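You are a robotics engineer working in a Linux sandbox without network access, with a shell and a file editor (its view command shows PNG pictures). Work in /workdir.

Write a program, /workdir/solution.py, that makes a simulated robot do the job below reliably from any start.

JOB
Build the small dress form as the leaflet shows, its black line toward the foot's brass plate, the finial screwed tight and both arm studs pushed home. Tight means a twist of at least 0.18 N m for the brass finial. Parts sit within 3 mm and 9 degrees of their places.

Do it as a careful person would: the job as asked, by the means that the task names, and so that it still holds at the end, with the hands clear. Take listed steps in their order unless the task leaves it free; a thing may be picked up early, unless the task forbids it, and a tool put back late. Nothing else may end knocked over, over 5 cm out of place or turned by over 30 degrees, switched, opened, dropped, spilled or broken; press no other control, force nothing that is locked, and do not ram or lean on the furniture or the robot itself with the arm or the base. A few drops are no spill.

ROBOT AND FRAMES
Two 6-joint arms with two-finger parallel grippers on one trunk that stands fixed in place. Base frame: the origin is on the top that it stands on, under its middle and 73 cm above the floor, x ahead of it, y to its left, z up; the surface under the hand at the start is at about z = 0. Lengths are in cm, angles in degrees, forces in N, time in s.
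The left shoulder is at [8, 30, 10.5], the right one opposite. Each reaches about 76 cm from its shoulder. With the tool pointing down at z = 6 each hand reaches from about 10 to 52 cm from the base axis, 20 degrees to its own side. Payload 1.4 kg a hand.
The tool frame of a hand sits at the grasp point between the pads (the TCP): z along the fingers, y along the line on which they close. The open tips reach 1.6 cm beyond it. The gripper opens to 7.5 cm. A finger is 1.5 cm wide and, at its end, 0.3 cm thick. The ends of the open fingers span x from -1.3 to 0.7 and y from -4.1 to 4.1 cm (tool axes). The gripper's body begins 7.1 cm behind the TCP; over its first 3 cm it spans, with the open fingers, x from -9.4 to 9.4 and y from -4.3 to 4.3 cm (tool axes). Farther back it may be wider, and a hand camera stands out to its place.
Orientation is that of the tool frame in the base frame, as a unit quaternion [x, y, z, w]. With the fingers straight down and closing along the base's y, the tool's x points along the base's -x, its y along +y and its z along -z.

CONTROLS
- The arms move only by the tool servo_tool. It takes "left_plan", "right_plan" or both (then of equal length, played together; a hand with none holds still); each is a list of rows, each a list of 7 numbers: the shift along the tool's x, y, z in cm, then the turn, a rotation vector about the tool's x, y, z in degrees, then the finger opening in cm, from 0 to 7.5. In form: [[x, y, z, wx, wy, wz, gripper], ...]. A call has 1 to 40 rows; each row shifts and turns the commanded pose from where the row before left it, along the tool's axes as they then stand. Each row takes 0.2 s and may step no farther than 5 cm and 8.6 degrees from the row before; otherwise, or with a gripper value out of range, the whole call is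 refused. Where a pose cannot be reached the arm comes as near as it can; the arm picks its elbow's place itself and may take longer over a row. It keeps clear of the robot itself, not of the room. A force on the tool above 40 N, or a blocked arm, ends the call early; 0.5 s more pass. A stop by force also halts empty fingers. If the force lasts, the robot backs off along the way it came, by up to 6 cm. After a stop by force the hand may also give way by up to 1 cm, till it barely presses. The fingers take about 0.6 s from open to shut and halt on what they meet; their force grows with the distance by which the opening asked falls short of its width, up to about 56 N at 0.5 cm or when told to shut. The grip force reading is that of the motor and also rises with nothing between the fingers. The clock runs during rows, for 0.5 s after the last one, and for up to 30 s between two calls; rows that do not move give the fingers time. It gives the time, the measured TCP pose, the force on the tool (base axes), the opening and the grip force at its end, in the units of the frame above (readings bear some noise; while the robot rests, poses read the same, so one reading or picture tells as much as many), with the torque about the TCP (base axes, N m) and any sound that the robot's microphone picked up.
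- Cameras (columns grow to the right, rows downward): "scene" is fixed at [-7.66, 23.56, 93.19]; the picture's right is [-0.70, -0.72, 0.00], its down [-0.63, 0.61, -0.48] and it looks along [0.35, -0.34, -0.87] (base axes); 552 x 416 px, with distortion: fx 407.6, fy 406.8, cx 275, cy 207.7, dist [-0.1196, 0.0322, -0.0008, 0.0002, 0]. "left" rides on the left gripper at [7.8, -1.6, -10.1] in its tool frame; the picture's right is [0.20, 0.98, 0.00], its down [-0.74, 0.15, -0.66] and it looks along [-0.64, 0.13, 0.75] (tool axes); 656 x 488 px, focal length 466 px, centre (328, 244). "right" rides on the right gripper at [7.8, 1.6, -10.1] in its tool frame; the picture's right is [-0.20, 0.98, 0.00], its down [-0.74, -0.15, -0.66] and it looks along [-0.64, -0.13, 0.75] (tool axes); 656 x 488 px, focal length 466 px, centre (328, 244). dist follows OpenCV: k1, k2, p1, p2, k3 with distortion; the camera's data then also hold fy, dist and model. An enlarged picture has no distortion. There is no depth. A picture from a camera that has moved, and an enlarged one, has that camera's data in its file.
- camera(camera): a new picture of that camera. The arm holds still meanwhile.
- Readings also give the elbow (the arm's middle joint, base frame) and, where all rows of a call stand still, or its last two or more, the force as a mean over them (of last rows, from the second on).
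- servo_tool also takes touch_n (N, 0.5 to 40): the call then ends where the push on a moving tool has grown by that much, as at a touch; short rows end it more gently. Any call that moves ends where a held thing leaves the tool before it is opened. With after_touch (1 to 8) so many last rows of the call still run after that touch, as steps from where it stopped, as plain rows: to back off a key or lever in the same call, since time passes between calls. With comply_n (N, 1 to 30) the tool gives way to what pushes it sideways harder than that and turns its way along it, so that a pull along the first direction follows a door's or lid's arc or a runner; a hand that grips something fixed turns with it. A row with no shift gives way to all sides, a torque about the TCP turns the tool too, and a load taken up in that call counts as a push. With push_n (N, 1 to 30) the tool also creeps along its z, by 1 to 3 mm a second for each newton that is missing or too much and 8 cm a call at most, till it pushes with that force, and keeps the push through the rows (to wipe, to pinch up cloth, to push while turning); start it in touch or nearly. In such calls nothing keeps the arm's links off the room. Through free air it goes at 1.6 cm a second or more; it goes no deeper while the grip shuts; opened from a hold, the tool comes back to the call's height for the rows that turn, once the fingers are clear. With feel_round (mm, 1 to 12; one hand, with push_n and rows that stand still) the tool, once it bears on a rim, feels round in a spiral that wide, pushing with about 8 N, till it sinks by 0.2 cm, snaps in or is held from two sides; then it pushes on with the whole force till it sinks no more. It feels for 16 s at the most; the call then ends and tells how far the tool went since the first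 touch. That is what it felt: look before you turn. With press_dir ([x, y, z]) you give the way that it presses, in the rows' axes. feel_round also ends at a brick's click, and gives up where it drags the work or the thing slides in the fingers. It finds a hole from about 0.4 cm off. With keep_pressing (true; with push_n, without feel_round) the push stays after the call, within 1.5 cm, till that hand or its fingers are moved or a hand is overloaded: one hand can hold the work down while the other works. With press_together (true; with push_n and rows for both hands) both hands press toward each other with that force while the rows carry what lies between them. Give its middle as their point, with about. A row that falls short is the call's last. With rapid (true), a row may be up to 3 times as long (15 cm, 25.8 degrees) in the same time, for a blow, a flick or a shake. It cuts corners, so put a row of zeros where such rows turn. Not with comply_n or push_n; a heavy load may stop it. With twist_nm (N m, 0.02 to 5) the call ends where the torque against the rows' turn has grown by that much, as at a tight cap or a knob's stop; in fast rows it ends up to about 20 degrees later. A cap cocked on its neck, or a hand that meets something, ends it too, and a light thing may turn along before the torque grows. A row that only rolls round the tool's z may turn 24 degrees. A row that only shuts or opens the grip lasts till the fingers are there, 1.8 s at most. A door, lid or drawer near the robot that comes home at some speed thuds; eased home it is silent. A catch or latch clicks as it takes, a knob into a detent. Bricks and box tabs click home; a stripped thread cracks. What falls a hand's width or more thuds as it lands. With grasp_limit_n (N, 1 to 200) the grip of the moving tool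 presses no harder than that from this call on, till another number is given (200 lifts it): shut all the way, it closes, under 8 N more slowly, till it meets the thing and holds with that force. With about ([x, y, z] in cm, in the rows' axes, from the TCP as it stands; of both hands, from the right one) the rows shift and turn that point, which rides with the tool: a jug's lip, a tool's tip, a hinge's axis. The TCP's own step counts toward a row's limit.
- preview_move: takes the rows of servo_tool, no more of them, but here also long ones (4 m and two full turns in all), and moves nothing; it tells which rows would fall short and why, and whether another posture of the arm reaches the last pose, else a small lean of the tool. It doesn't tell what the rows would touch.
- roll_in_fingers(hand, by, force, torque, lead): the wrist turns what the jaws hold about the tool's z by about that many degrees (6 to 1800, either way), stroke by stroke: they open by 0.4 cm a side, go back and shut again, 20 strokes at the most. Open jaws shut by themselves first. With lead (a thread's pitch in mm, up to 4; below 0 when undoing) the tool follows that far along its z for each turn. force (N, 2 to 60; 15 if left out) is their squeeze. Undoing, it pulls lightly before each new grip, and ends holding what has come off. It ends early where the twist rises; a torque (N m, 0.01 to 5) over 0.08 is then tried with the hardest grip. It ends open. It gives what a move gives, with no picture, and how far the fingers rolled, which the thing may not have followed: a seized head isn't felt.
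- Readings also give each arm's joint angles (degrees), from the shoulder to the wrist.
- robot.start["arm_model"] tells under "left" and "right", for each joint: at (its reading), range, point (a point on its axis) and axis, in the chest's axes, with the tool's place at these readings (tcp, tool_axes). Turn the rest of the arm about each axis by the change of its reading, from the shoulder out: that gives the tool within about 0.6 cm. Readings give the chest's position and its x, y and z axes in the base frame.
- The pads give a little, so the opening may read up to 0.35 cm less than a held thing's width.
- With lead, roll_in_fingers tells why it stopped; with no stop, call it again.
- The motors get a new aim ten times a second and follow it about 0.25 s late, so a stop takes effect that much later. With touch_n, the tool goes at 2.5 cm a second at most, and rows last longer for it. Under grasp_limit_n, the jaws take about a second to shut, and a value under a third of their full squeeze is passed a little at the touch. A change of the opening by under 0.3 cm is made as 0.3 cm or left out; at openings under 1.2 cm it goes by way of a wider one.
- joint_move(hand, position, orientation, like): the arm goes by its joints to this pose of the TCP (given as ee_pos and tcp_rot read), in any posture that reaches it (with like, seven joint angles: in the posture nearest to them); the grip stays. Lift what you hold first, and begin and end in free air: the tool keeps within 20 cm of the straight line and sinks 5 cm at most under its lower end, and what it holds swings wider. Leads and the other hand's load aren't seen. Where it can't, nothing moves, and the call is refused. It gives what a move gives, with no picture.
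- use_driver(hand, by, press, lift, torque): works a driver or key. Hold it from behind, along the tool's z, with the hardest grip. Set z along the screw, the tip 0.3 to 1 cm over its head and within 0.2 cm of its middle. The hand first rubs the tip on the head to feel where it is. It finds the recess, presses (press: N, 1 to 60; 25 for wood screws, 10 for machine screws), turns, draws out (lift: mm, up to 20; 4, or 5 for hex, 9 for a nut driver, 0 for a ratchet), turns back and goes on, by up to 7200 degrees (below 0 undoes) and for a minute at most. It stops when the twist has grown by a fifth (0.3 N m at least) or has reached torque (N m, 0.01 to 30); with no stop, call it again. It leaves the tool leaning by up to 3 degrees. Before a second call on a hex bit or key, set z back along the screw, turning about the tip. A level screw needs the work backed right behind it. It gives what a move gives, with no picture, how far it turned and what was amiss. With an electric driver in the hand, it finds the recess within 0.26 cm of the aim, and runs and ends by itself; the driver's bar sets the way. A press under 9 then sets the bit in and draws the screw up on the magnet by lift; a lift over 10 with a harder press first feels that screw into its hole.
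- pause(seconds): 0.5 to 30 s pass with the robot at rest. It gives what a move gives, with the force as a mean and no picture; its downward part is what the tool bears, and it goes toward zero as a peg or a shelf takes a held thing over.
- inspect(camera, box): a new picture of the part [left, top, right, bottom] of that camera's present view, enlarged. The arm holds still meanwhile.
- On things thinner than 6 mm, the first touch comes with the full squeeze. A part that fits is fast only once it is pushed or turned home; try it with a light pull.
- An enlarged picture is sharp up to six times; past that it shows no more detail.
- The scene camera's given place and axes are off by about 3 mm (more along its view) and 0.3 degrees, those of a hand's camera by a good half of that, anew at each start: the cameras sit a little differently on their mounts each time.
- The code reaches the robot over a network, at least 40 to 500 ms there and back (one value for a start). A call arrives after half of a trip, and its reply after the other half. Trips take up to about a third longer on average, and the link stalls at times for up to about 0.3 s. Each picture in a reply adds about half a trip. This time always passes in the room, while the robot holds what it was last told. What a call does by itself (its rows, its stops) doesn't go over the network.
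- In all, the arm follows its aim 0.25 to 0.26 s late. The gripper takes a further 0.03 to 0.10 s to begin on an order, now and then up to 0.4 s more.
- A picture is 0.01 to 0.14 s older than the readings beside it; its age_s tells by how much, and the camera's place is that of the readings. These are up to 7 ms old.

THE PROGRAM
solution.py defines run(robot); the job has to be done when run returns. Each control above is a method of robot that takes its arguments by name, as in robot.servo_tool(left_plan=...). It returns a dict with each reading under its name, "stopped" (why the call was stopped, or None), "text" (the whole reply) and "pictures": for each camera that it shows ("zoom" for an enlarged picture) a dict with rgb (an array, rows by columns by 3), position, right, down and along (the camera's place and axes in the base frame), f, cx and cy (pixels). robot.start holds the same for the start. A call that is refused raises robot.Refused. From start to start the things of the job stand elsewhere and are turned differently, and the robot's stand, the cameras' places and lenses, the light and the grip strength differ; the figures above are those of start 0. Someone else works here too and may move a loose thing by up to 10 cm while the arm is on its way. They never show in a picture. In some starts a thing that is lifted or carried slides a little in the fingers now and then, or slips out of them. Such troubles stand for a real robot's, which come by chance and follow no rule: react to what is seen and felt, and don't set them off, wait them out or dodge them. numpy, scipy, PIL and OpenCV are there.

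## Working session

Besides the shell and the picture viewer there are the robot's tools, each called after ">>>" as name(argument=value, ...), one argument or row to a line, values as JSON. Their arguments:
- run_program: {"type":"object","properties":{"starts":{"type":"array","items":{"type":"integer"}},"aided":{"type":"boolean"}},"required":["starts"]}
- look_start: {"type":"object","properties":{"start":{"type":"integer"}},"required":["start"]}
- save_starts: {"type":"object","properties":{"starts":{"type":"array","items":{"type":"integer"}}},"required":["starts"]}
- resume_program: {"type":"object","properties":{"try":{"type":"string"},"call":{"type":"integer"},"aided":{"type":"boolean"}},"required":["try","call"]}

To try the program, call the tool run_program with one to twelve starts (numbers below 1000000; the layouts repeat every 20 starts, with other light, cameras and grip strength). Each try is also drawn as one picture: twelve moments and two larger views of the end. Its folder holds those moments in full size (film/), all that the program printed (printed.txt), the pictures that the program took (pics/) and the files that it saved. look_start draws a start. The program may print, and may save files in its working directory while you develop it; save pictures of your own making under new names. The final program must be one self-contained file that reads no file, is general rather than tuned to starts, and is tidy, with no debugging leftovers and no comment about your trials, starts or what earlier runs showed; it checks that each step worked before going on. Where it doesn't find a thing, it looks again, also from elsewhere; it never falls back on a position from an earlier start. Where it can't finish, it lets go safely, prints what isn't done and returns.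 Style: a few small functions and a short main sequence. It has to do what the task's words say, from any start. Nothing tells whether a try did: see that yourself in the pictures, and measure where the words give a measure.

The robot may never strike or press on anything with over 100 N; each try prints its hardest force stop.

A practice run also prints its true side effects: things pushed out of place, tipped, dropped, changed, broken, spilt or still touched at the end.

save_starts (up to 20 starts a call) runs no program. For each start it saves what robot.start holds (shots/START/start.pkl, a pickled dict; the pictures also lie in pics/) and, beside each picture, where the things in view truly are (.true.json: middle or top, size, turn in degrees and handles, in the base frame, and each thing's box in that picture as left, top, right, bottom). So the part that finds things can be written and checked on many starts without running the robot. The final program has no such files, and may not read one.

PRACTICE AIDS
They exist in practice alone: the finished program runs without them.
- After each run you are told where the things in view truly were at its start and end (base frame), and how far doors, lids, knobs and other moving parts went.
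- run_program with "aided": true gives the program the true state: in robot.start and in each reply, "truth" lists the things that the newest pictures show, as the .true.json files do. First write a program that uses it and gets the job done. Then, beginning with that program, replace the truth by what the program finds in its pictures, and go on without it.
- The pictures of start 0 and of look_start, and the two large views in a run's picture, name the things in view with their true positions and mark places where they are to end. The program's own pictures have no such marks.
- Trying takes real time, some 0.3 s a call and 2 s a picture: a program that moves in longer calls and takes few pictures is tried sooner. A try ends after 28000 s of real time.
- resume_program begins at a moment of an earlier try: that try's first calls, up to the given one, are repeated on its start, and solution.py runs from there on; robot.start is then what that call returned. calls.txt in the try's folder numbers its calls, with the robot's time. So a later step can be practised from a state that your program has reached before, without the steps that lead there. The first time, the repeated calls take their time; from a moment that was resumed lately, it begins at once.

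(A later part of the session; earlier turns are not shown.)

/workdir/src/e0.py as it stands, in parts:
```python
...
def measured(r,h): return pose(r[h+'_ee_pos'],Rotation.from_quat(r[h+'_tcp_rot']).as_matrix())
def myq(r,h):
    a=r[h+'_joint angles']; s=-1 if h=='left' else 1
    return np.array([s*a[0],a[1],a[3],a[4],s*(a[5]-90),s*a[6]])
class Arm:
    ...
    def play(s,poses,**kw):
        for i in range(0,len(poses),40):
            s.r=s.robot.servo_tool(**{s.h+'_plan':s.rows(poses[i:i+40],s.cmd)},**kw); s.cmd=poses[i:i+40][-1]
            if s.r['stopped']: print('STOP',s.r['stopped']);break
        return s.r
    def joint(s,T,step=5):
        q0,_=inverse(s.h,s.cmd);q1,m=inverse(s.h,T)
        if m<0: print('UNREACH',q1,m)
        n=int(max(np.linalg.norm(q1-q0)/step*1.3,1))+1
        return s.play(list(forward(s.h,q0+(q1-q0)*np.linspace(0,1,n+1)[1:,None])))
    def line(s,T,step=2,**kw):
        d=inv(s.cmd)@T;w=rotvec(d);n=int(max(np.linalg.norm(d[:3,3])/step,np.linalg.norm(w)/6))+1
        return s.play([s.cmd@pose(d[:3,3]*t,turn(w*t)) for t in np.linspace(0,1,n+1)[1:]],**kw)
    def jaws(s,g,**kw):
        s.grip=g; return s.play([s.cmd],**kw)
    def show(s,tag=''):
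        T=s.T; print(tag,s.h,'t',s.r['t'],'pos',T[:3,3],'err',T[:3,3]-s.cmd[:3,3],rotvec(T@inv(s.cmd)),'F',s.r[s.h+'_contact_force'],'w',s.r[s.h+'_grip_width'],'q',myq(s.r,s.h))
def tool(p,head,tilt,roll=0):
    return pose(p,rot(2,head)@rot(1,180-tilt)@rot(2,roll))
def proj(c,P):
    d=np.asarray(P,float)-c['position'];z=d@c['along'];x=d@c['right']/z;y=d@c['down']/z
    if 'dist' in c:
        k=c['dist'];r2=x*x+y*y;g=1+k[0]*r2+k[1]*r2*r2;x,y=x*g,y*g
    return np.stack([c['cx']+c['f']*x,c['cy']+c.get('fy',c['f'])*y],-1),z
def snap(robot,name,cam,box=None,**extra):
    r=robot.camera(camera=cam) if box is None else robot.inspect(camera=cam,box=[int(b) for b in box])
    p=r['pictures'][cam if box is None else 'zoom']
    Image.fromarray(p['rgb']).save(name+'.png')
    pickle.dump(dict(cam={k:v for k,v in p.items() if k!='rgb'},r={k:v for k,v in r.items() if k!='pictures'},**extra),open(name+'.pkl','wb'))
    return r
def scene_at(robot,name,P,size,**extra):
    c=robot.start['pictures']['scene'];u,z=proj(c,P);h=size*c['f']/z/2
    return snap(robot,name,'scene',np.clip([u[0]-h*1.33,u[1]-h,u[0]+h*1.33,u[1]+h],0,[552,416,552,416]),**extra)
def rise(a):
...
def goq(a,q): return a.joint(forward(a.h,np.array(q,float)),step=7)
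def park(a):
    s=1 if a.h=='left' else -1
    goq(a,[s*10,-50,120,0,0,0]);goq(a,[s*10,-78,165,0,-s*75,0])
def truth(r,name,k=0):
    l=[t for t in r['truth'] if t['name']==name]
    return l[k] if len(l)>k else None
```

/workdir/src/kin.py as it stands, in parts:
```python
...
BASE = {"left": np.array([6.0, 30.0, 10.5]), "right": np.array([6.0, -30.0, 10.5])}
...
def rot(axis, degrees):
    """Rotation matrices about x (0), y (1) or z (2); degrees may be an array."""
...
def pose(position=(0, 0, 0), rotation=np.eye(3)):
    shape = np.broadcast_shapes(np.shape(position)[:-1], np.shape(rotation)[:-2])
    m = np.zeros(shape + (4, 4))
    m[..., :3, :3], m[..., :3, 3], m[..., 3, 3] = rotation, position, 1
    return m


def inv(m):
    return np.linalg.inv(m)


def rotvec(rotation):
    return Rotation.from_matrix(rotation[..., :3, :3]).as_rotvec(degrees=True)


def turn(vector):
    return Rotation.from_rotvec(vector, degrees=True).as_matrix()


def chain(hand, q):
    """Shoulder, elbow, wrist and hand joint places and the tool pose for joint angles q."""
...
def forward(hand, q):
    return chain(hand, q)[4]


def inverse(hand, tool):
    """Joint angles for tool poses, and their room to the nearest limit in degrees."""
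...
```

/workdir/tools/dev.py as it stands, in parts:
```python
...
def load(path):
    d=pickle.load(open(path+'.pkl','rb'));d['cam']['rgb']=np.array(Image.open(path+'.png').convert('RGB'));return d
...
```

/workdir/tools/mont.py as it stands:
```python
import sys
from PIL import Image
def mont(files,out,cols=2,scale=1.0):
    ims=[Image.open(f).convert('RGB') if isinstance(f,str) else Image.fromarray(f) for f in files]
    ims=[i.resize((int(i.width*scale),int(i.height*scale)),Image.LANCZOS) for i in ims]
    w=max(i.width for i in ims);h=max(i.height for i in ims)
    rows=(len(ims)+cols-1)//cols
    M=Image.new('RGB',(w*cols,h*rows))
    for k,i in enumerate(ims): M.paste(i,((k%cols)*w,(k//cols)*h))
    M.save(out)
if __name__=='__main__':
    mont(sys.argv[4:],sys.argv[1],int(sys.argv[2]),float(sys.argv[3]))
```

View /workdir/v/m1.png

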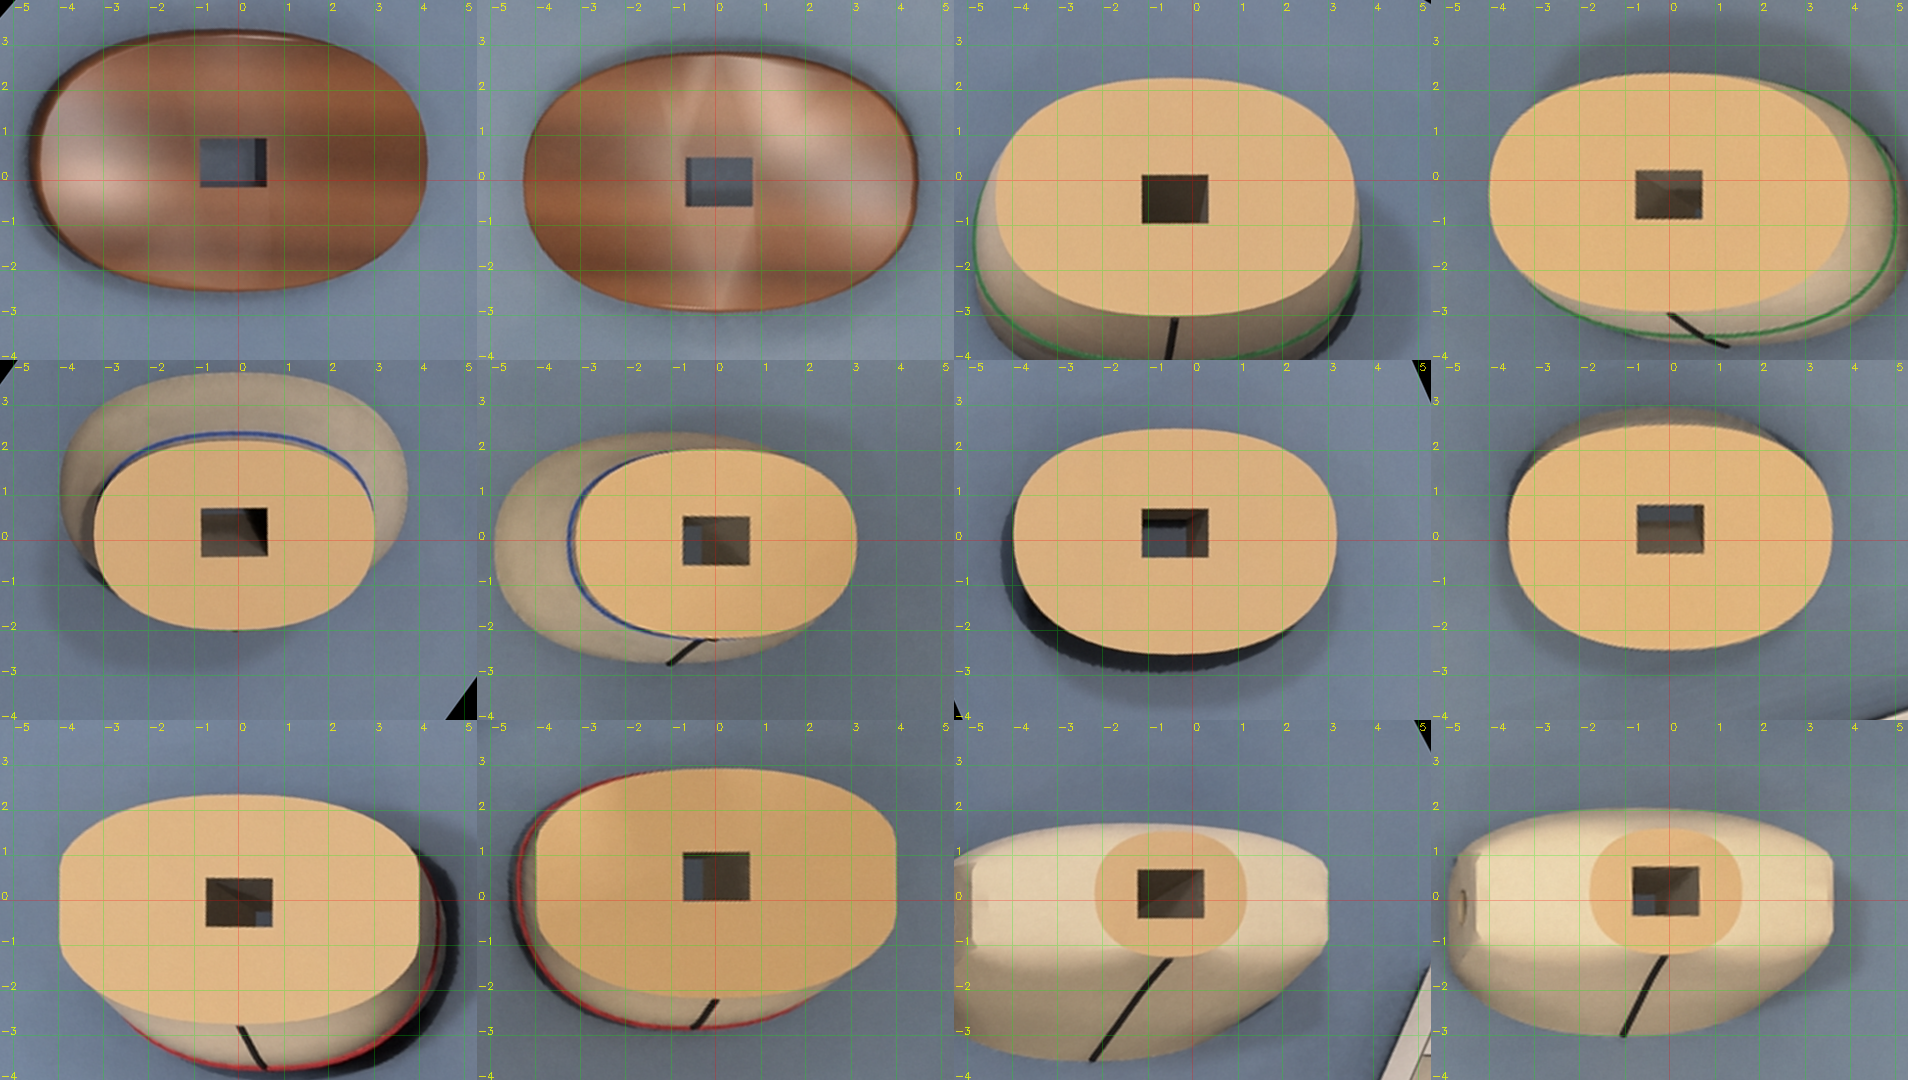

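```bash
cd /workdir; cat > src/x3.py <<'E'
def run(robot):
    L=Arm(robot,'left');R=Arm(robot,'right')
    for a in (L,R): rise(a)
    park(L);goq(R,[0,-30,100,20,0,0])
    r=snap(robot,'all','scene')
    f=truth(r,'black foot');c=truth(r,'column')
    P=np.array([*f['centre'][:2],3.2]);hd=f['yaw']-90
    goq(R,[65,-30,100,20,0,0]);R.grip=6
    R.joint(tool(P+[0,0,8],hd,0));R.show();snap(robot,'f0','right')
    R.line(tool(P,hd,0));R.show();snap(robot,'f1','right')
    R.jaws(0);R.show();print(truth(R.r,'black foot'))
    R.line(tool(P+[0,0,5],hd,0));R.show();print(truth(R.r,'black foot'))
    print(robot.pause(seconds=1)['right_contact_force'])
    P2=P+[-2,5.5,0]
    P2=P+[6,0,0]
    R.line(tool(P2+[0,0,5],90,0));R.show();print(truth(R.r,'black foot'))
    R.line(tool(P2,90,0),step=.5);R.show();print(truth(R.r,'black foot'))
    R.jaws(6);R.show();print(truth(R.r,'black foot'))
    R.line(tool(P2+[0,0,9],90,0))
    goq(R,[65,-30,100,20,0,0]);goq(R,[20,-50,130,20,0,0])
    r=snap(robot,'all2','scene')
    hd=c['yaw']+90;P=np.array([*c['centre'][:2],22]);d=rot(2,hd)[:,0]
    R.joint(tool(P-5*d+[0,0,2],hd,70));R.show();snap(robot,'c0','right')
    R.line(tool(P,hd,70));R.show();snap(robot,'c1','right')
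    R.jaws(0);R.show();snap(robot,'c2','right');snap(robot,'all3','scene');
    for k in range(1,5):
        R.line(tool(P+[0,0,k],hd,70));R.show();print(truth(R.r,'column'),truth(R.r,'parts holder'))
    R.line(tool(P+[0,0,14],hd,70));R.show()
    rng=np.random.default_rng(1);D=[]
    while len(D)<90:
        az=rng.uniform(-40,60);rr=rng.uniform(30,44)
        T=pose(BASE['right']*[1,1,0]+[rr*np.cos(np.radians(az)),rr*np.sin(np.radians(az)),rng.uniform(30,42)],turn([*rng.uniform(-25,25,2),0])@rot(2,az+rng.uniform(-60,60))@rot(1,110))
        if inverse('right',T)[1]<8: continue
        R.joint(T,step=7)
        t=truth(R.r,'column')
        D.append(dict(cmd=R.cmd,r={k:v for k,v in R.r.items() if k!='pictures'},t=t))
    pickle.dump(D,open('D.pkl','wb'))
E
cat src/kin.py src/e0.py src/x3.py > solution.py
```

```text
(no output)
```

>>> run_program(
  starts=[5],
  aided=true,
)

```text
start 5: the program crashed; ended at 59 s after 21 calls; force stops 0; side effects: none; picture: runs/005_start5/film.png
truly, at the start (base frame, cm): black foot middle [24.7, 0.1, 1.7], turned 162.0 degrees; column middle [36.3, -17.1, 13.5], turned -80.0 degrees; turned stem middle [29.0, -31.7, 1.9], turned -159.0 degrees; hem plate middle [32.5, 20.7, 0.4], turned 53.0 degrees; hip section middle [47.5, 38.6, 1.8], turned -56.0 degrees; waist section middle [43.4, -29.4, 1.6], turned -1.0 degrees; rib section middle [16.2, 14.5, 1.0], turned 43.0 degrees; bust section middle [44.4, 25.3, 1.3], turned -170.0 degrees; shoulder section middle [23.8, 35.7, 1.7], turned 167.0 degrees; neck section middle [10.3, -0.6, 0.9], turned 43.0 degrees; neck plate middle [25.9, -41.4, 0.4], turned 64.0 degrees; arm stud middle [29.2, -16.4, 4.0], turned 99.0 degrees; brass finial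 middle [39.6, -39.4, 1.4], turned 172.0 degrees; parts holder middle [33.3, -17.6, 2.5], turned -80.0 degrees; dress form leaflet middle [63.1, 1.9, 13.3], turned -93.0 degrees
truly, at the end (base frame, cm): black foot middle [30.3, 0.5, 1.7], turned 179.0 degrees; column middle [36.3, -17.1, 13.5], turned -80.0 degrees; turned stem middle [29.0, -31.7, 1.9], turned -159.0 degrees; hem plate middle [32.5, 20.7, 0.4], turned 53.0 degrees; hip section middle [47.5, 38.6, 1.8], turned -56.0 degrees; waist section middle [43.4, -29.4, 1.6], turned -1.0 degrees; rib section middle [16.2, 14.5, 1.0], turned 43.0 degrees; bust section middle [44.4, 25.3, 1.3], turned -170.0 degrees; shoulder section middle [23.8, 35.7, 1.7], turned 167.0 degrees; neck section middle [10.3, -0.6, 0.9], turned 43.0 degrees; neck plate middle [25.9, -41.4, 0.4], turned 64.0 degrees; brass finial middle [39.6, -39.4, 1.4], turned 172.0 degrees; dress form leaflet middle [63.1, 1.9, 13.3], turned -93.0 degrees
 right t 34.2 pos [24.49  0.13 11.43] err [-0.21  0.03  0.23] [ 0.34 -0.46 -0.14] F [-2.1, -4.5, -2.0] w 6.01 q [ 60.   27.6  72.5  79.4   0.2 -11.9]
 right t 36.4 pos [24.56  0.41  3.96] err [-0.14  0.31  0.76] [ 0.72 -0.61 -0.14] F [-0.7, 1.4, 1.9] w 6.01 q [ 60.1  29.3  87.1  62.8   0.1 -11.8]
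 right t 38.7 pos [24.7   0.35  3.9 ] err [0.   0.25 0.7 ] [ 0.66 -0.51  0.75] F [-1.9, -0.6, 3.3] w 3.39 q [ 60.   29.3  87.1  62.7   0.1 -12.8]
{'name': 'black foot', 'centre': [24.6, 0.1, 1.7], 'size': [13.6, 13.6, 3.4], 'yaw': 162.0, 'tilt': 0, 'foot_top_z': [0.0, 3.4]}
 right t 40.2 pos [24.71  0.39  6.06] err [ 0.01  0.29 -2.14] [-0.24  0.53  0.5 ] F [-3.9, -6.2, -14.9] w 3.39 q [ 59.8  29.9  81.4  69.2  -0.3 -12.8]
{'name': 'black foot', 'centre': [24.6, 0.3, 3.7], 'size': [13.6, 13.6, 3.4], 'yaw': 161.0, 'tilt': 1, 'foot_top_z': [1.9, 5.5]}
[-2.0, -2.9, -13.2]
 right t 43.6 pos [30.47  0.51  5.25] err [-0.23  0.41 -2.95] [-0.49  1.78  0.  ] F [-7.1, -8.5, -16.2] w 3.39 q [ 54.5  37.6  71.2  72.7  -1.1 -35.5]
{'name': 'black foot', 'centre': [30.2, 0.4, 2.9], 'size': [13.6, 13.6, 3.4], 'yaw': 179.0, 'tilt': 2, 'foot_top_z': [0.8, 5.0]}
 right t 46.4 pos [30.45  0.79  3.89] err [-0.25  0.69  0.69] [ 0.97 -0.    0.49] F [6.7, 10.9, 4.6] w 3.39 q [ 55.   36.   76.5  66.6  -0.6 -35.5]
{'name': 'black foot', 'centre': [30.3, 0.6, 1.7], 'size': [13.6, 13.6, 3.4], 'yaw': 179.0, 'tilt': 0, 'foot_top_z': [0.0, 3.4]}
 right t 48.5 pos [30.38  0.84  3.89] err [-0.32  0.74  0.69] [ 1.13 -0.    0.65] F [0.2, 1.0, 0.2] w 6.01 q [ 55.1  35.9  76.7  66.4  -0.7 -35.5]
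{'name': 'black foot', 'centre': [30.3, 0.5, 1.7], 'size': [13.6, 13.6, 3.4], 'yaw': 179.0, 'tilt': 0, 'foot_top_z': [0.0, 3.4]}
Traceback (most recent call last):
  File "solution.py", line 170, in run
    hd=c['yaw']+90;P=np.array([*c['centre'][:2],22]);d=rot(2,hd)[:,0]
       ~^^^^^^^
TypeError: 'NoneType' object is not subscriptable
```

```bash
cd /workdir; python3 - <<'E'
s=open('src/x3.py').read()
a=s.index("    for a in (L,R): rise(a)");b=s.index("    hd=c['yaw']+90")
s=s[:a]+"    c=dict(centre=[36.3,-17.1],yaw=-80);R.grip=6\n"+s[b:]
open('src/x4.py','w').write(s)
E
cat src/kin.py src/e0.py src/x4.py > solution.py
```

```text
(no output)
```

>>> resume_program(
  try="runs/005_start5",
  call=20,
  aided=true,
)

```text
start 5: the program ran to its end; ended at 461 s after 102 calls; force stops 0; side effects: fm column is still touched; picture: runs/006_start5/film.png
truly, at the start (base frame, cm): black foot middle [24.7, 0.1, 1.7], turned 162.0 degrees; column middle [36.3, -17.1, 13.5], turned -80.0 degrees; turned stem middle [29.0, -31.7, 1.9], turned -159.0 degrees; hem plate middle [32.5, 20.7, 0.4], turned 53.0 degrees; hip section middle [47.5, 38.6, 1.8], turned -56.0 degrees; waist section middle [43.4, -29.4, 1.6], turned -1.0 degrees; rib section middle [16.2, 14.5, 1.0], turned 43.0 degrees; bust section middle [44.4, 25.3, 1.3], turned -170.0 degrees; shoulder section middle [23.8, 35.7, 1.7], turned 167.0 degrees; neck section middle [10.3, -0.6, 0.9], turned 43.0 degrees; neck plate middle [25.9, -41.4, 0.4], turned 64.0 degrees; arm stud middle [29.2, -16.4, 4.0], turned 99.0 degrees; brass finial middle [39.6, -39.4, 1.4], turned 172.0 degrees; parts holder middle [33.3, -17.6, 2.5], turned -80.0 degrees; dress form leaflet middle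 [63.1, 1.9, 13.3], turned -93.0 degrees
truly, at the end (base frame, cm): black foot middle [30.3, 0.5, 1.7], turned 179.0 degrees; column middle [34.1, -10.2, 32.4], turned -16.0 degrees; turned stem middle [29.0, -31.7, 1.9], turned -159.0 degrees; hem plate middle [32.5, 20.7, 0.4], turned 53.0 degrees; hip section middle [47.5, 38.6, 1.8], turned -56.0 degrees; waist section middle [43.4, -29.4, 1.6], turned -1.0 degrees; rib section middle [16.2, 14.5, 1.0], turned 43.0 degrees; bust section middle [44.4, 25.3, 1.3], turned -170.0 degrees; shoulder section middle [23.8, 35.7, 1.7], turned 167.0 degrees; neck section middle [10.3, -0.6, 0.9], turned 43.0 degrees; neck plate middle [25.9, -41.4, 0.4], turned 64.0 degrees; brass finial middle [39.6, -39.4, 1.4], turned 172.0 degrees; parts holder middle [32.8, -17.7, 2.5], turned -81.0 degrees
 right t 61.1 pos [ 31.52 -18.28  24.43] err [ 0.14 -0.31  0.43] [ 0.96 -0.87  0.14] F [0.5, -2.1, 1.8] w 6.01 q [ 38.5 -44.3 131.3  24.2  26.6  10.7]
 right t 63.2 pos [ 36.29 -17.47  22.27] err [-0.01 -0.37  0.27] [ 0.65 -0.42 -0.47] F [-2.3, 1.3, 1.3] w 6.01 q [ 31.8 -34.3 132.9  12.4  20.7   8.3]
 right t 65.3 pos [ 36.33 -17.53  22.15] err [ 0.03 -0.43  0.15] [ 0.22 -0.29 -0.48] F [-1.1, 0.8, 1.5] w 1.36 q [ 31.7 -34.1 132.9  12.4  20.7   7.9]
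 right t 67.6 pos [ 36.32 -17.56  22.19] err [ 0.02 -0.46 -0.81] [-0.15  0.34 -0.42] F [-0.7, -0.8, -2.6] w 1.33 q [ 31.6 -33.7 132.   13.5  20.6   7.9]
{'name': 'column', 'centre': [36.2, -17.3, 13.6], 'size': [2.8, 2.8, 25.3], 'yaw': -81.0, 'tilt': 1, 'foot_top_z': [0.9, 26.3]} {'name': 'parts holder', 'centre': [33.1, -17.6, 2.5], 'size': [10.0, 12.0, 5.0], 'yaw': -81.0, 'tilt': 0, 'foot_top_z': [0.0, 5.0]}
 right t 68.6 pos [ 36.25 -17.46  22.87] err [-0.05 -0.36 -1.13] [-0.32  0.74 -0.23] F [-0.5, -2.5, -3.8] w 1.33 q [ 31.8 -33.3 129.9  15.6  20.6   7.9]
{'name': 'column', 'centre': [36.1, -17.3, 14.3], 'size': [2.8, 2.8, 25.3], 'yaw': -81.0, 'tilt': 1, 'foot_top_z': [1.6, 27.0]} {'name': 'parts holder', 'centre': [32.9, -17.6, 2.5], 'size': [10.0, 12.0, 5.0], 'yaw': -81.0, 'tilt': 0, 'foot_top_z': [0.0, 5.0]}
 right t 69.6 pos [ 36.25 -17.48  23.9 ] err [-0.05 -0.38 -1.1 ] [-0.49  0.89 -0.21] F [-1.2, -2.6, -5.0] w 1.33 q [ 31.8 -32.9 127.4  18.   20.6   7.9]
{'name': 'column', 'centre': [36.1, -17.3, 15.3], 'size': [2.8, 2.8, 25.3], 'yaw': -81.0, 'tilt': 1, 'foot_top_z': [2.6, 28.0]} {'name': 'parts holder', 'centre': [32.9, -17.7, 2.5], 'size': [10.0, 12.0, 5.0], 'yaw': -81.0, 'tilt': 0, 'foot_top_z': [0.0, 5.0]}
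 right t 70.6 pos [ 36.14 -17.57  24.72] err [-0.16 -0.47 -1.28] [-0.67  1.13 -0.18] F [-1.1, -1.1, -4.2] w 1.33 q [ 31.7 -32.6 124.9  20.5  20.5   7.9]
{'name': 'column', 'centre': [35.9, -17.4, 16.1], 'size': [2.8, 2.8, 25.3], 'yaw': -81.0, 'tilt': 2, 'foot_top_z': [3.4, 28.8]} {'name': 'parts holder', 'centre': [32.8, -17.7, 2.5], 'size': [10.0, 12.0, 5.0], 'yaw': -81.0, 'tilt': 0, 'foot_top_z': [0.0, 5.0]}
 right t 72.7 pos [ 36.25 -17.48  34.92] err [-0.05 -0.38 -1.08] [-0.59  1.23 -0.11] F [-1.1, -1.4, -6.3] w 1.33 q [ 31.6 -24.2  96.1  40.9  20.3   7.8]
```

```bash
cd /workdir
cd runs; python3 ../tools/mont.py ../v/m1.png 3 0.9 005_start5/f0.png 005_start5/f1.png 006_start5/c0.png 006_start5/c1.png 006_start5/c2.png 006_start5/all3.png
cd ..; cat > tools/fitarm.py <<'E'
exec(open('tools/dev.py').read())
from scipy.optimize import least_squares
D=[d for d in pickle.load(open('runs/006_start5/D.pkl','rb')) if d['t']]
h='right'
Q=np.array([inverse(h,measured(d['r'],h))[0] for d in D]);Qr=np.array([myq(d['r'],h) for d in D]);Qc=np.array([inverse(h,d['cmd'])[0] for d in D])
print(len(D),'ik-read',(Q-Qr).mean(0),(Q-Qr).std(0))
S=np.sign(np.diff(Qc,axis=0,prepend=Qc[:1]))
for j in range(6):
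    e=(Qr-Qc)[:,j];A=np.c_[np.ones(len(D)),S[:,j]];x=np.linalg.lstsq(A,e,rcond=None)[0];print(j,x,np.std(e-A@x))
C=np.array([d['t']['centre'] for d in D]);Y=np.array([d['t']['yaw'] for d in D]);TI=np.array([d['t']['tilt'] for d in D])
def grav(Q):
    def U(Q):
        s,e,w,r,T=chain(h,Q)
        return 9.81/100*(1.47*(s+e)[:,2]/2+0.98*(e+w)[:,2]/2+0.47*(w+r)[:,2]/2+0.4*r[:,2]+0.6*(T@[-4.4,0,-9,1])[:,2]+.3*(T@[8,0,3,1])[:,2])
    return np.stack([-(U(Q+np.eye(6)[j]*.01)-U(Q))/np.radians(.01) for j in range(6)],1)
G=grav(Q)
for j in range(6):
    e=(Qr-Qc)[:,j];A=np.c_[np.ones(len(D)),S[:,j],G[:,j]];x=np.linalg.lstsq(A,e,rcond=1e-6)[0];print(j,x,np.std(e-A@x),G[:,j].mean(),G[:,j].std())
def res(x,use):
    q=Q+x[6:12]*use[0]+x[12:18]*G*use[1]+x[18:24]*S*use[2]+x[24:30]*np.tanh(G/0.05)*use[3]
    T=forward(h,q)@pose([8,0,3]+x[:3],turn(x[3:6])@rot(1,-110)@rot(2,-90))
    yaw=np.degrees(np.arctan2(T[:,1,0],T[:,0,0]));ti=np.degrees(np.arccos(T[:,2,2]))
    return np.r_[np.c_[(T[:,:3,3]-C)*10,(yaw-Y+180)%360-180,ti-TI].ravel(),x[6:]*.1]
for use in [(0,0,0,0),(1,0,0,0),(1,1,0,0),(1,1,1,0),(1,1,1,1)]:
    s=least_squares(res,np.zeros(30),args=(use,));print(use,s.fun[:-24].reshape(-1,5).std(0));print(s.x.reshape(-1,6)[:1+sum(use)])
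E
python3 tools/fitarm.py
```

```text
90 ik-read [ 0.   -0.   -0.    0.   -0.   -0.01] [0.05 0.06 0.08 0.1  0.08 0.07]
0 [-0.63 -0.31] 0.2761838900405484
1 [-0.18 -0.53] 0.4579893540257682
2 [ 1.69 -0.83] 0.6941031095288728
3 [ 0.18 -0.88] 0.6229469625889167
4 [-0.26 -0.66] 0.5031415972674068
5 [-0.15 -0.37] 0.4373068024530526
0 [-0.63 -0.31  0.  ] 0.2761838900405484 0.0 0.0
1 [-0.39 -0.56  0.04] 0.4545512707762019 4.867601681175948 1.5072705292813218
2 [ 4.1  -0.7  -0.37] 0.6666155413346793 6.429774246609111 0.6304974072005866
3 [-1.05 -0.77  0.81] 0.5716897865966357 1.5287474929853784 0.3354367629761279
4 [-0.25 -0.46  1.48] 0.31140788398116104 -0.0007363876891056233 0.29828215082088144
5 [-0.13 -0.32  2.21] 0.39701062649704033 -0.0069166189308197965 0.0859918866273989
(0, 0, 0, 0) [1.09 1.45 1.44 0.35 0.8 ]
[[ 0.04  0.44 -0.09 -0.05  0.45  2.32]]
(1, 0, 0, 0) [1.1  1.15 1.33 0.35 0.67]
[[-0.25  0.53 -0.15 -0.17  0.04  2.23]
 [-0.2   0.2   0.19  0.23 -0.09  0.  ]]
(1, 1, 0, 0) [1.1  1.11 1.28 0.35 0.67]
[[-0.29  0.53 -0.11 -0.15 -0.12  2.22]
 [-0.22  0.35  0.58  0.15 -0.13  0.  ]
 [-0.   -0.02 -0.07  0.18  0.48  0.03]]
(1, 1, 1, 0) [1.06 1.06 1.27 0.34 0.68]
[[-0.3   0.52 -0.13 -0.14 -0.12  2.21]
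 [-0.21  0.33  0.73  0.05 -0.13 -0.  ]
 [-0.   -0.01 -0.1   0.23  0.56 -0.25]
 [-0.04 -0.04 -0.02 -0.02  0.06 -0.09]]
(1, 1, 1, 1) [1.06 1.03 1.27 0.34 0.68]
[[-0.3   0.52 -0.12 -0.14 -0.13  2.2 ]
 [-0.21  0.14  0.39  0.   -0.13 -0.  ]
 [-0.   -0.01 -0.1   0.27  0.34 -0.32]
 [-0.04 -0.04 -0.02 -0.02  0.05 -0.11]
 [-0.    0.14  0.39  0.    0.12 -0.01]]
```

View /workdir/v/m1.png

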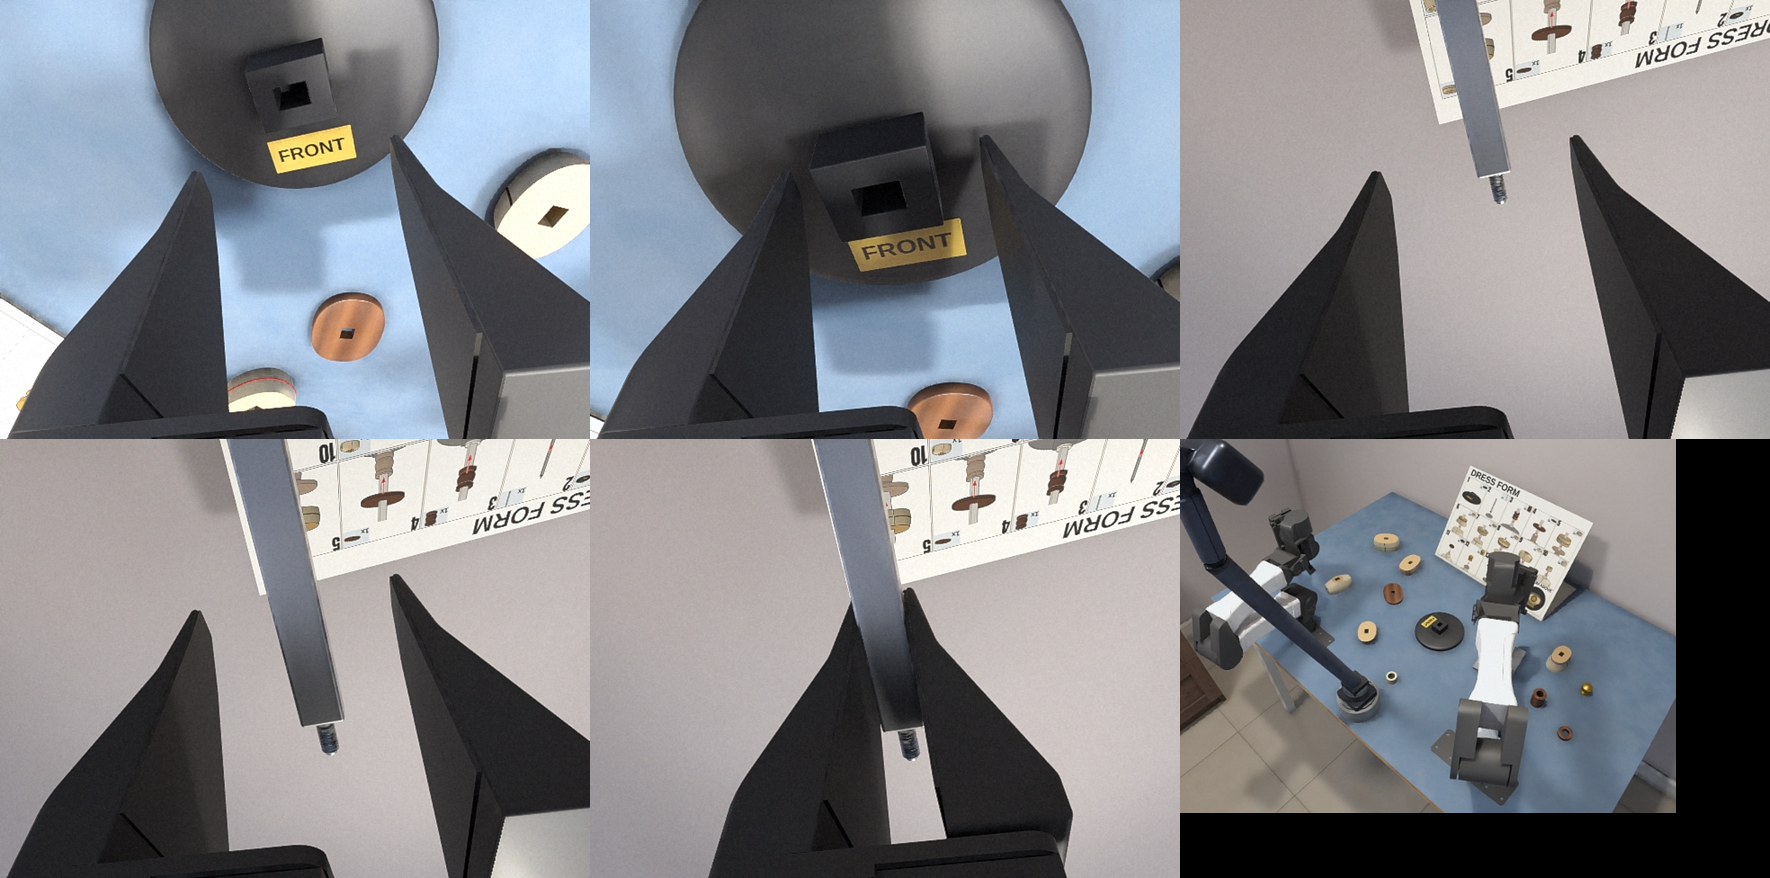

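```bash
cd /workdir; cat >> tools/dev.py <<'E'
def drawbox(im,cam,T,sx,sy,z0,z1,col=(255,0,0)):
    P=np.array([[x*sx/2,y*sy/2,z,1] for z in(z0,z1) for x,y in((1,1),(1,-1),(-1,-1),(-1,1))])@T.T
    u,z=proj(cam,P[:,:3])
    if z.min()<1: return
    for a,b in [(0,1),(1,2),(2,3),(3,0),(4,5),(5,6),(6,7),(7,4),(0,4),(1,5),(2,6),(3,7)]:
        cv2.line(im,tuple((u[a]*16).astype(int)),tuple((u[b]*16).astype(int)),col,1,cv2.LINE_AA,4)
def drawring(im,cam,T,a,b,z,col=(255,0,0)):
    t=np.linspace(0,6.283,60);P=np.c_[a*np.cos(t),b*np.sin(t),t*0+z,t*0+1]@T.T
    u,zz=proj(cam,P[:,:3])
    if zz.min()>1: cv2.polylines(im,[(u*16).astype('i4')],True,col,1,cv2.LINE_AA,4)
def tpose(t): return pose([*t['centre'][:2],t['foot_top_z'][0]],rot(2,t['yaw']))
E
python3 - <<'E'
exec(open('tools/dev.py').read())
ims=[]
for n in ['005_start5/f0','005_start5/f1','006_start5/c0','006_start5/c1']:
    d=load('runs/'+n);c=d['cam'];im=c['rgb'].copy();print({k:v for k,v in c.items() if k!='rgb'})
    for t in d['r']['truth']:
        T=tpose(t);s=t['size']
        if t['name']=='black foot': drawbox(im,c,T,3.5,3.1,1.2,3.4);drawbox(im,c,T,1.5,1.1,3.4,3.4);drawring(im,c,T,6.8,6.8,0)
        elif t['name']=='column': drawbox(im,c,T,1.4,1,10,24);drawbox(im,c,T,.6,.6,24,25.3)
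        elif 'leaf' in t['name']: drawbox(im,c,T,s[0],s[1],0,s[2])
        else: drawring(im,c,T,s[0]/2,s[1]/2,s[2]);drawbox(im,c,T,1.5,1.1,s[2],s[2])
    ims.append(im)
mont(ims,'v/m1.png',2,0.9)
for s in range(0,20,4):
    st=pickle.load(open(f'shots/{s}/start.pkl','rb'))
    for h in('left','right'):
        c=st['pictures'][h];M=inv(measured(st,h))@pose(c['position'],np.c_[c['right'],c['down'],c['along']]);print(s,h,M[:3,3],M[:3,2],c['f'],c['cx'],c['cy'],c.keys() if s==0 else '')
E
```

```text
{'position': array([20.45, -6.88, 21.53]), 'right': array([-0.87,  0.5 , -0.  ]), 'down': array([0.37, 0.65, 0.66]), 'along': array([ 0.33,  0.58, -0.75]), 'f': 466.3, 'cx': 328.0, 'cy': 244.0, 'age_s': 0.09}
{'position': array([20.52, -6.64, 13.95]), 'right': array([-0.87,  0.5 , -0.  ]), 'down': array([0.37, 0.65, 0.67]), 'along': array([ 0.33,  0.58, -0.74]), 'f': 466.3, 'cx': 328.0, 'cy': 244.0, 'age_s': 0.097}
{'position': array([ 19.32, -18.79,  20.39]), 'right': array([-0.11,  0.97,  0.21]), 'down': array([-0.35, -0.23,  0.91]), 'along': array([0.93, 0.03, 0.36]), 'f': 466.3, 'cx': 328.0, 'cy': 244.0, 'age_s': 0.106}
{'position': array([ 24.08, -17.9 ,  18.34]), 'right': array([-0.1 ,  0.97,  0.2 ]), 'down': array([-0.34, -0.22,  0.91]), 'along': array([0.94, 0.02, 0.35]), 'f': 466.3, 'cx': 328.0, 'cy': 244.0, 'age_s': 0.103}
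0 left [  7.8   -1.58 -10.12] [-0.64  0.13  0.76] 466.3 328.0 244.0 dict_keys(['position', 'right', 'down', 'along', 'f', 'cx', 'cy', 'age_s', 'rgb'])
0 right [  7.74   1.63 -10.12] [-0.64 -0.13  0.75] 466.3 328.0 244.0 dict_keys(['position', 'right', 'down', 'along', 'f', 'cx', 'cy', 'age_s', 'rgb'])
4 left [  7.82  -1.6  -10.13] [-0.64  0.13  0.76] 466.3 328.0 244.0 
4 right [  7.71   1.63 -10.13] [-0.64 -0.13  0.76] 466.3 328.0 244.0 
8 left [  7.81  -1.66 -10.1 ] [-0.64  0.13  0.75] 466.3 328.0 244.0 
8 right [  7.8    1.65 -10.09] [-0.64 -0.14  0.75] 466.3 328.0 244.0 
12 left [  7.72  -1.57 -10.09] [-0.64  0.13  0.76] 466.3 328.0 244.0 
12 right [  7.77   1.58 -10.15] [-0.64 -0.13  0.75] 466.3 328.0 244.0 
16 left [  7.68  -1.61 -10.05] [-0.64  0.13  0.75] 466.3 328.0 244.0 
16 right [  7.8    1.54 -10.13] [-0.64 -0.13  0.75] 466.3 328.0 244.0 
```

View /workdir/v/m1.png

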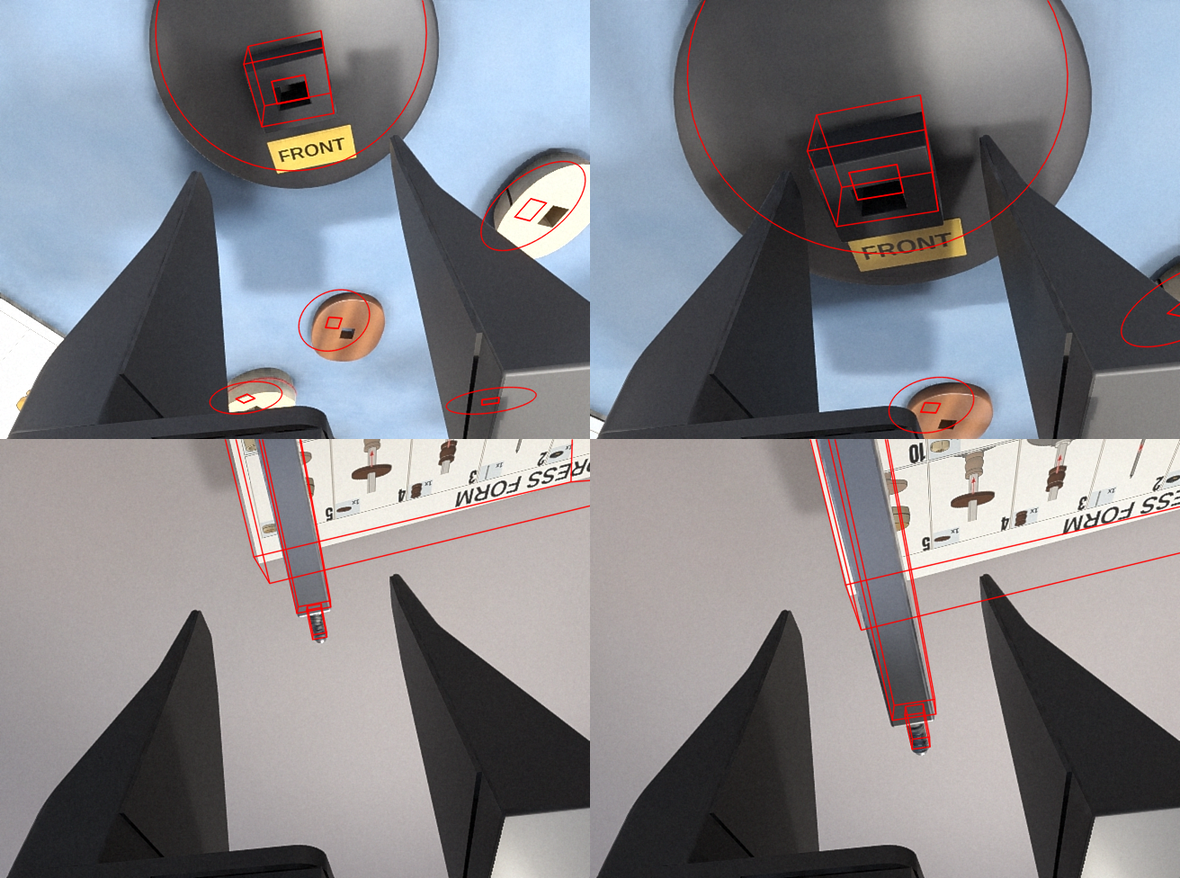

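```bash
cd /workdir
sed -n 30,36p runs/006_start5/calls.txt
cat >> src/e0.py <<'E'
def settle(a,T,way=(0,0,-1),back=2.0):
    q,_=inverse(a.h,T);qb,_=inverse(a.h,pose(-np.array(way)*back)@T)
    s=np.sign(q-qb);qb=q-s*np.maximum(np.abs(q-qb),[1.5,2,2.5,2.8,2,2])
    q0,_=inverse(a.h,a.cmd)
    path=[q0+(qb-q0)*t for t in (.33,.67,1,1)]+[qb+(q-qb)*t for t in(.3,.55,.75,.9,1)]
    return a.play(list(forward(a.h,np.array(path))))
E
cat > src/x5.py <<'E'
def run(robot):
    R=Arm(robot,'right');R.grip=0
    rng=np.random.default_rng(0)
    def e(): return np.r_[R.T[:3,3]-R.cmd[:3,3],rotvec(R.T@inv(R.cmd))]
    T0=tool([30,0,33],90,60);R.joint(T0)
    for i in range(6):
        T=pose(rng.normal(0,.15,3))@T0
        settle(R,T);o=[e()]
        for k in (1,2): R.line(pose([0,0,-k])@T,step=.3);o.append(e()[:3])
        print(*o)
    for i in range(6):
        T=pose(rng.normal(0,.15,3))@T0;q,_=inverse('right',T)
        R.line(T)
        R.play([forward('right',q+(-1)**k*np.array([1,1.5,2,2.2,1.5,1.5])*(1-k/14)) for k in range(15)]);o=[e()]
        for k in (1,2): R.line(pose([0,0,-k])@T,step=.3);o.append(e()[:3])
        print(*o)
    T=tool([30.3,.5,27],0,70);R.joint(pose([0,0,4])@T);snap(robot,'all','scene')
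    for i in range(4):
        settle(R,T);c=truth(R.r,'column');print(c,e())
        T=pose(T[:3,3]+np.array([30.3,.5,3.4+12.65+.6])-c['centre'],rot(2,-91-c['yaw'])@T[:3,:3])
    scene_at(robot,'s0',[30.3,.5,4],10)
E
cat src/kin.py src/e0.py src/x5.py > solution.py
```

```text
30 69.6 s servo_tool
31 70.6 s servo_tool
32 72.7 s servo_tool
33 75.7 s servo_tool
34 77.7 s servo_tool
35 83.9 s servo_tool
36 86.7 s servo_tool
```

>>> resume_program(
  try="runs/006_start5",
  call=32,
  aided=true,
)

```text
start 5: the program crashed; ended at 115 s after 21 calls; force stops 0; side effects: fm column is still touched; picture: runs/007_start5/film.png
truly, at the start (base frame, cm): black foot middle [24.7, 0.1, 1.7], turned 162.0 degrees; column middle [36.3, -17.1, 13.5], turned -80.0 degrees; turned stem middle [29.0, -31.7, 1.9], turned -159.0 degrees; hem plate middle [32.5, 20.7, 0.4], turned 53.0 degrees; hip section middle [47.5, 38.6, 1.8], turned -56.0 degrees; waist section middle [43.4, -29.4, 1.6], turned -1.0 degrees; rib section middle [16.2, 14.5, 1.0], turned 43.0 degrees; bust section middle [44.4, 25.3, 1.3], turned -170.0 degrees; shoulder section middle [23.8, 35.7, 1.7], turned 167.0 degrees; neck section middle [10.3, -0.6, 0.9], turned 43.0 degrees; neck plate middle [25.9, -41.4, 0.4], turned 64.0 degrees; arm stud middle [29.2, -16.4, 4.0], turned 99.0 degrees; brass finial middle [39.6, -39.4, 1.4], turned 172.0 degrees; parts holder middle [33.3, -17.6, 2.5], turned -80.0 degrees; dress form leaflet middle [63.1, 1.9, 13.3], turned -93.0 degrees
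truly, at the end (base frame, cm): black foot middle [30.3, 0.5, 1.7], turned 179.0 degrees; column middle [29.7, -1.6, 24.9], turned -2.0 degrees; turned stem middle [29.0, -31.7, 1.9], turned -159.0 degrees; hem plate middle [32.5, 20.7, 0.4], turned 53.0 degrees; hip section middle [47.5, 38.6, 1.8], turned -56.0 degrees; waist section middle [43.4, -29.4, 1.6], turned -1.0 degrees; rib section middle [16.2, 14.5, 1.0], turned 43.0 degrees; bust section middle [44.4, 25.3, 1.3], turned -170.0 degrees; shoulder section middle [23.8, 35.7, 1.7], turned 167.0 degrees; neck section middle [10.3, -0.6, 0.9], turned 43.0 degrees; neck plate middle [25.9, -41.4, 0.4], turned 64.0 degrees; brass finial middle [39.6, -39.4, 1.4], turned 172.0 degrees; dress form leaflet middle [63.1, 1.9, 13.3], turned -93.0 degrees
[ 0.52 -0.08  0.21 -0.92  0.05 -0.9 ] [ 0.53 -0.07  0.26] [ 0.53 -0.06  0.26]
[ 0.47 -0.09  0.15 -0.85  0.12 -0.86] [ 0.41 -0.05  0.3 ] [0.49 0.05 0.22]
[ 0.34 -0.03  0.34 -0.67 -0.08 -0.51] [ 0.34 -0.04  0.23] [ 0.34 -0.11  0.26]
[ 0.35 -0.14  0.23 -0.67  0.   -0.65] [ 0.42 -0.07  0.24] [ 0.44 -0.12  0.26]
[ 0.41 -0.23  0.42 -0.6  -0.15 -0.55] [ 0.43 -0.14  0.29] [ 0.28 -0.2   0.24]
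[ 0.32 -0.17  0.14 -0.67  0.   -0.65] [ 0.33 -0.09  0.27] [ 0.43 -0.03  0.19]
Traceback (most recent call last):
  File "solution.py", line 168, in run
    R.play([forward('right',q+(-1)**k*np.array([1,1.5,2,2.2,1.5,1.5])*(1-k/14)) for k in range(15)]);o=[e()]
    ~~~~~~^^^^^^^^^^^^^^^^^^^^^^^^^^^^^^^^^^^^^^^^^^^^^^^^^^^^^^^^^^^^^^^^^^^^^^^^^^^^^^^^^^^^^^^^^^
  File "solution.py", line 101, in play
    s.r=s.robot.servo_tool(**{s.h+'_plan':s.rows(poses[i:i+40],s.cmd)},**kw); s.cmd=poses[i:i+40][-1]
        ~~~~~~~~~~~~~~~~~~^^^^^^^^^^^^^^^^^^^^^^^^^^^^^^^^^^^^^^^^^^^^^^^^^^
Refused: row 2 steps farther than a row can; nothing moved
```

```bash
cd /workdir; cat > src/x5.py <<'E'
def run(robot):
    R=Arm(robot,'right');R.grip=0
    rng=np.random.default_rng(0)
    def e(): return np.r_[R.T[:3,3]-R.cmd[:3,3],rotvec(R.T@inv(R.cmd))]
    T0=tool([30,0,33],90,60);R.joint(T0)
    for i in range(5):
        settle(R,T0);print(e(),myq(R.r,'right'))
    for i in range(5):
        T=pose(rng.normal(0,.15,3))@T0;q,_=inverse('right',T)
        R.line(T)
        R.play([forward('right',q+(-1)**k*np.array([1,1.5,-2,2.2,1.5,1.5])*(1-k/14)) for k in range(15)]);o=[e()]
        for k in (1,2): R.line(pose([0,0,-k])@T,step=.3);o.append(e()[:3])
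        print(*o)
    T=tool([30.3,.5,26],90,70);R.joint(pose([0,0,4])@T);snap(robot,'all','scene')
    for i in range(4):
        settle(R,T);c=truth(R.r,'column');print(c['centre'],c['yaw'],c['tilt'],e())
        T=pose(T[:3,3]+np.array([30.3,.5,3.4+12.65+.6])-c['centre'],rot(2,-1-c['yaw'])@T[:3,:3])
    scene_at(robot,'s0',[30.3,.5,4],10)
    r=R.play([R.cmd]*3,push_n=8,feel_round=8,press_dir=list(-R.cmd[2,:3]));print(r['text'][:300],r['text'][-500:]);R.show();print(truth(R.r,'column'))
    scene_at(robot,'s1',[30.3,.5,4],10)
E
cat src/kin.py src/e0.py src/x5.py > solution.py
```

```text
(no output)
```

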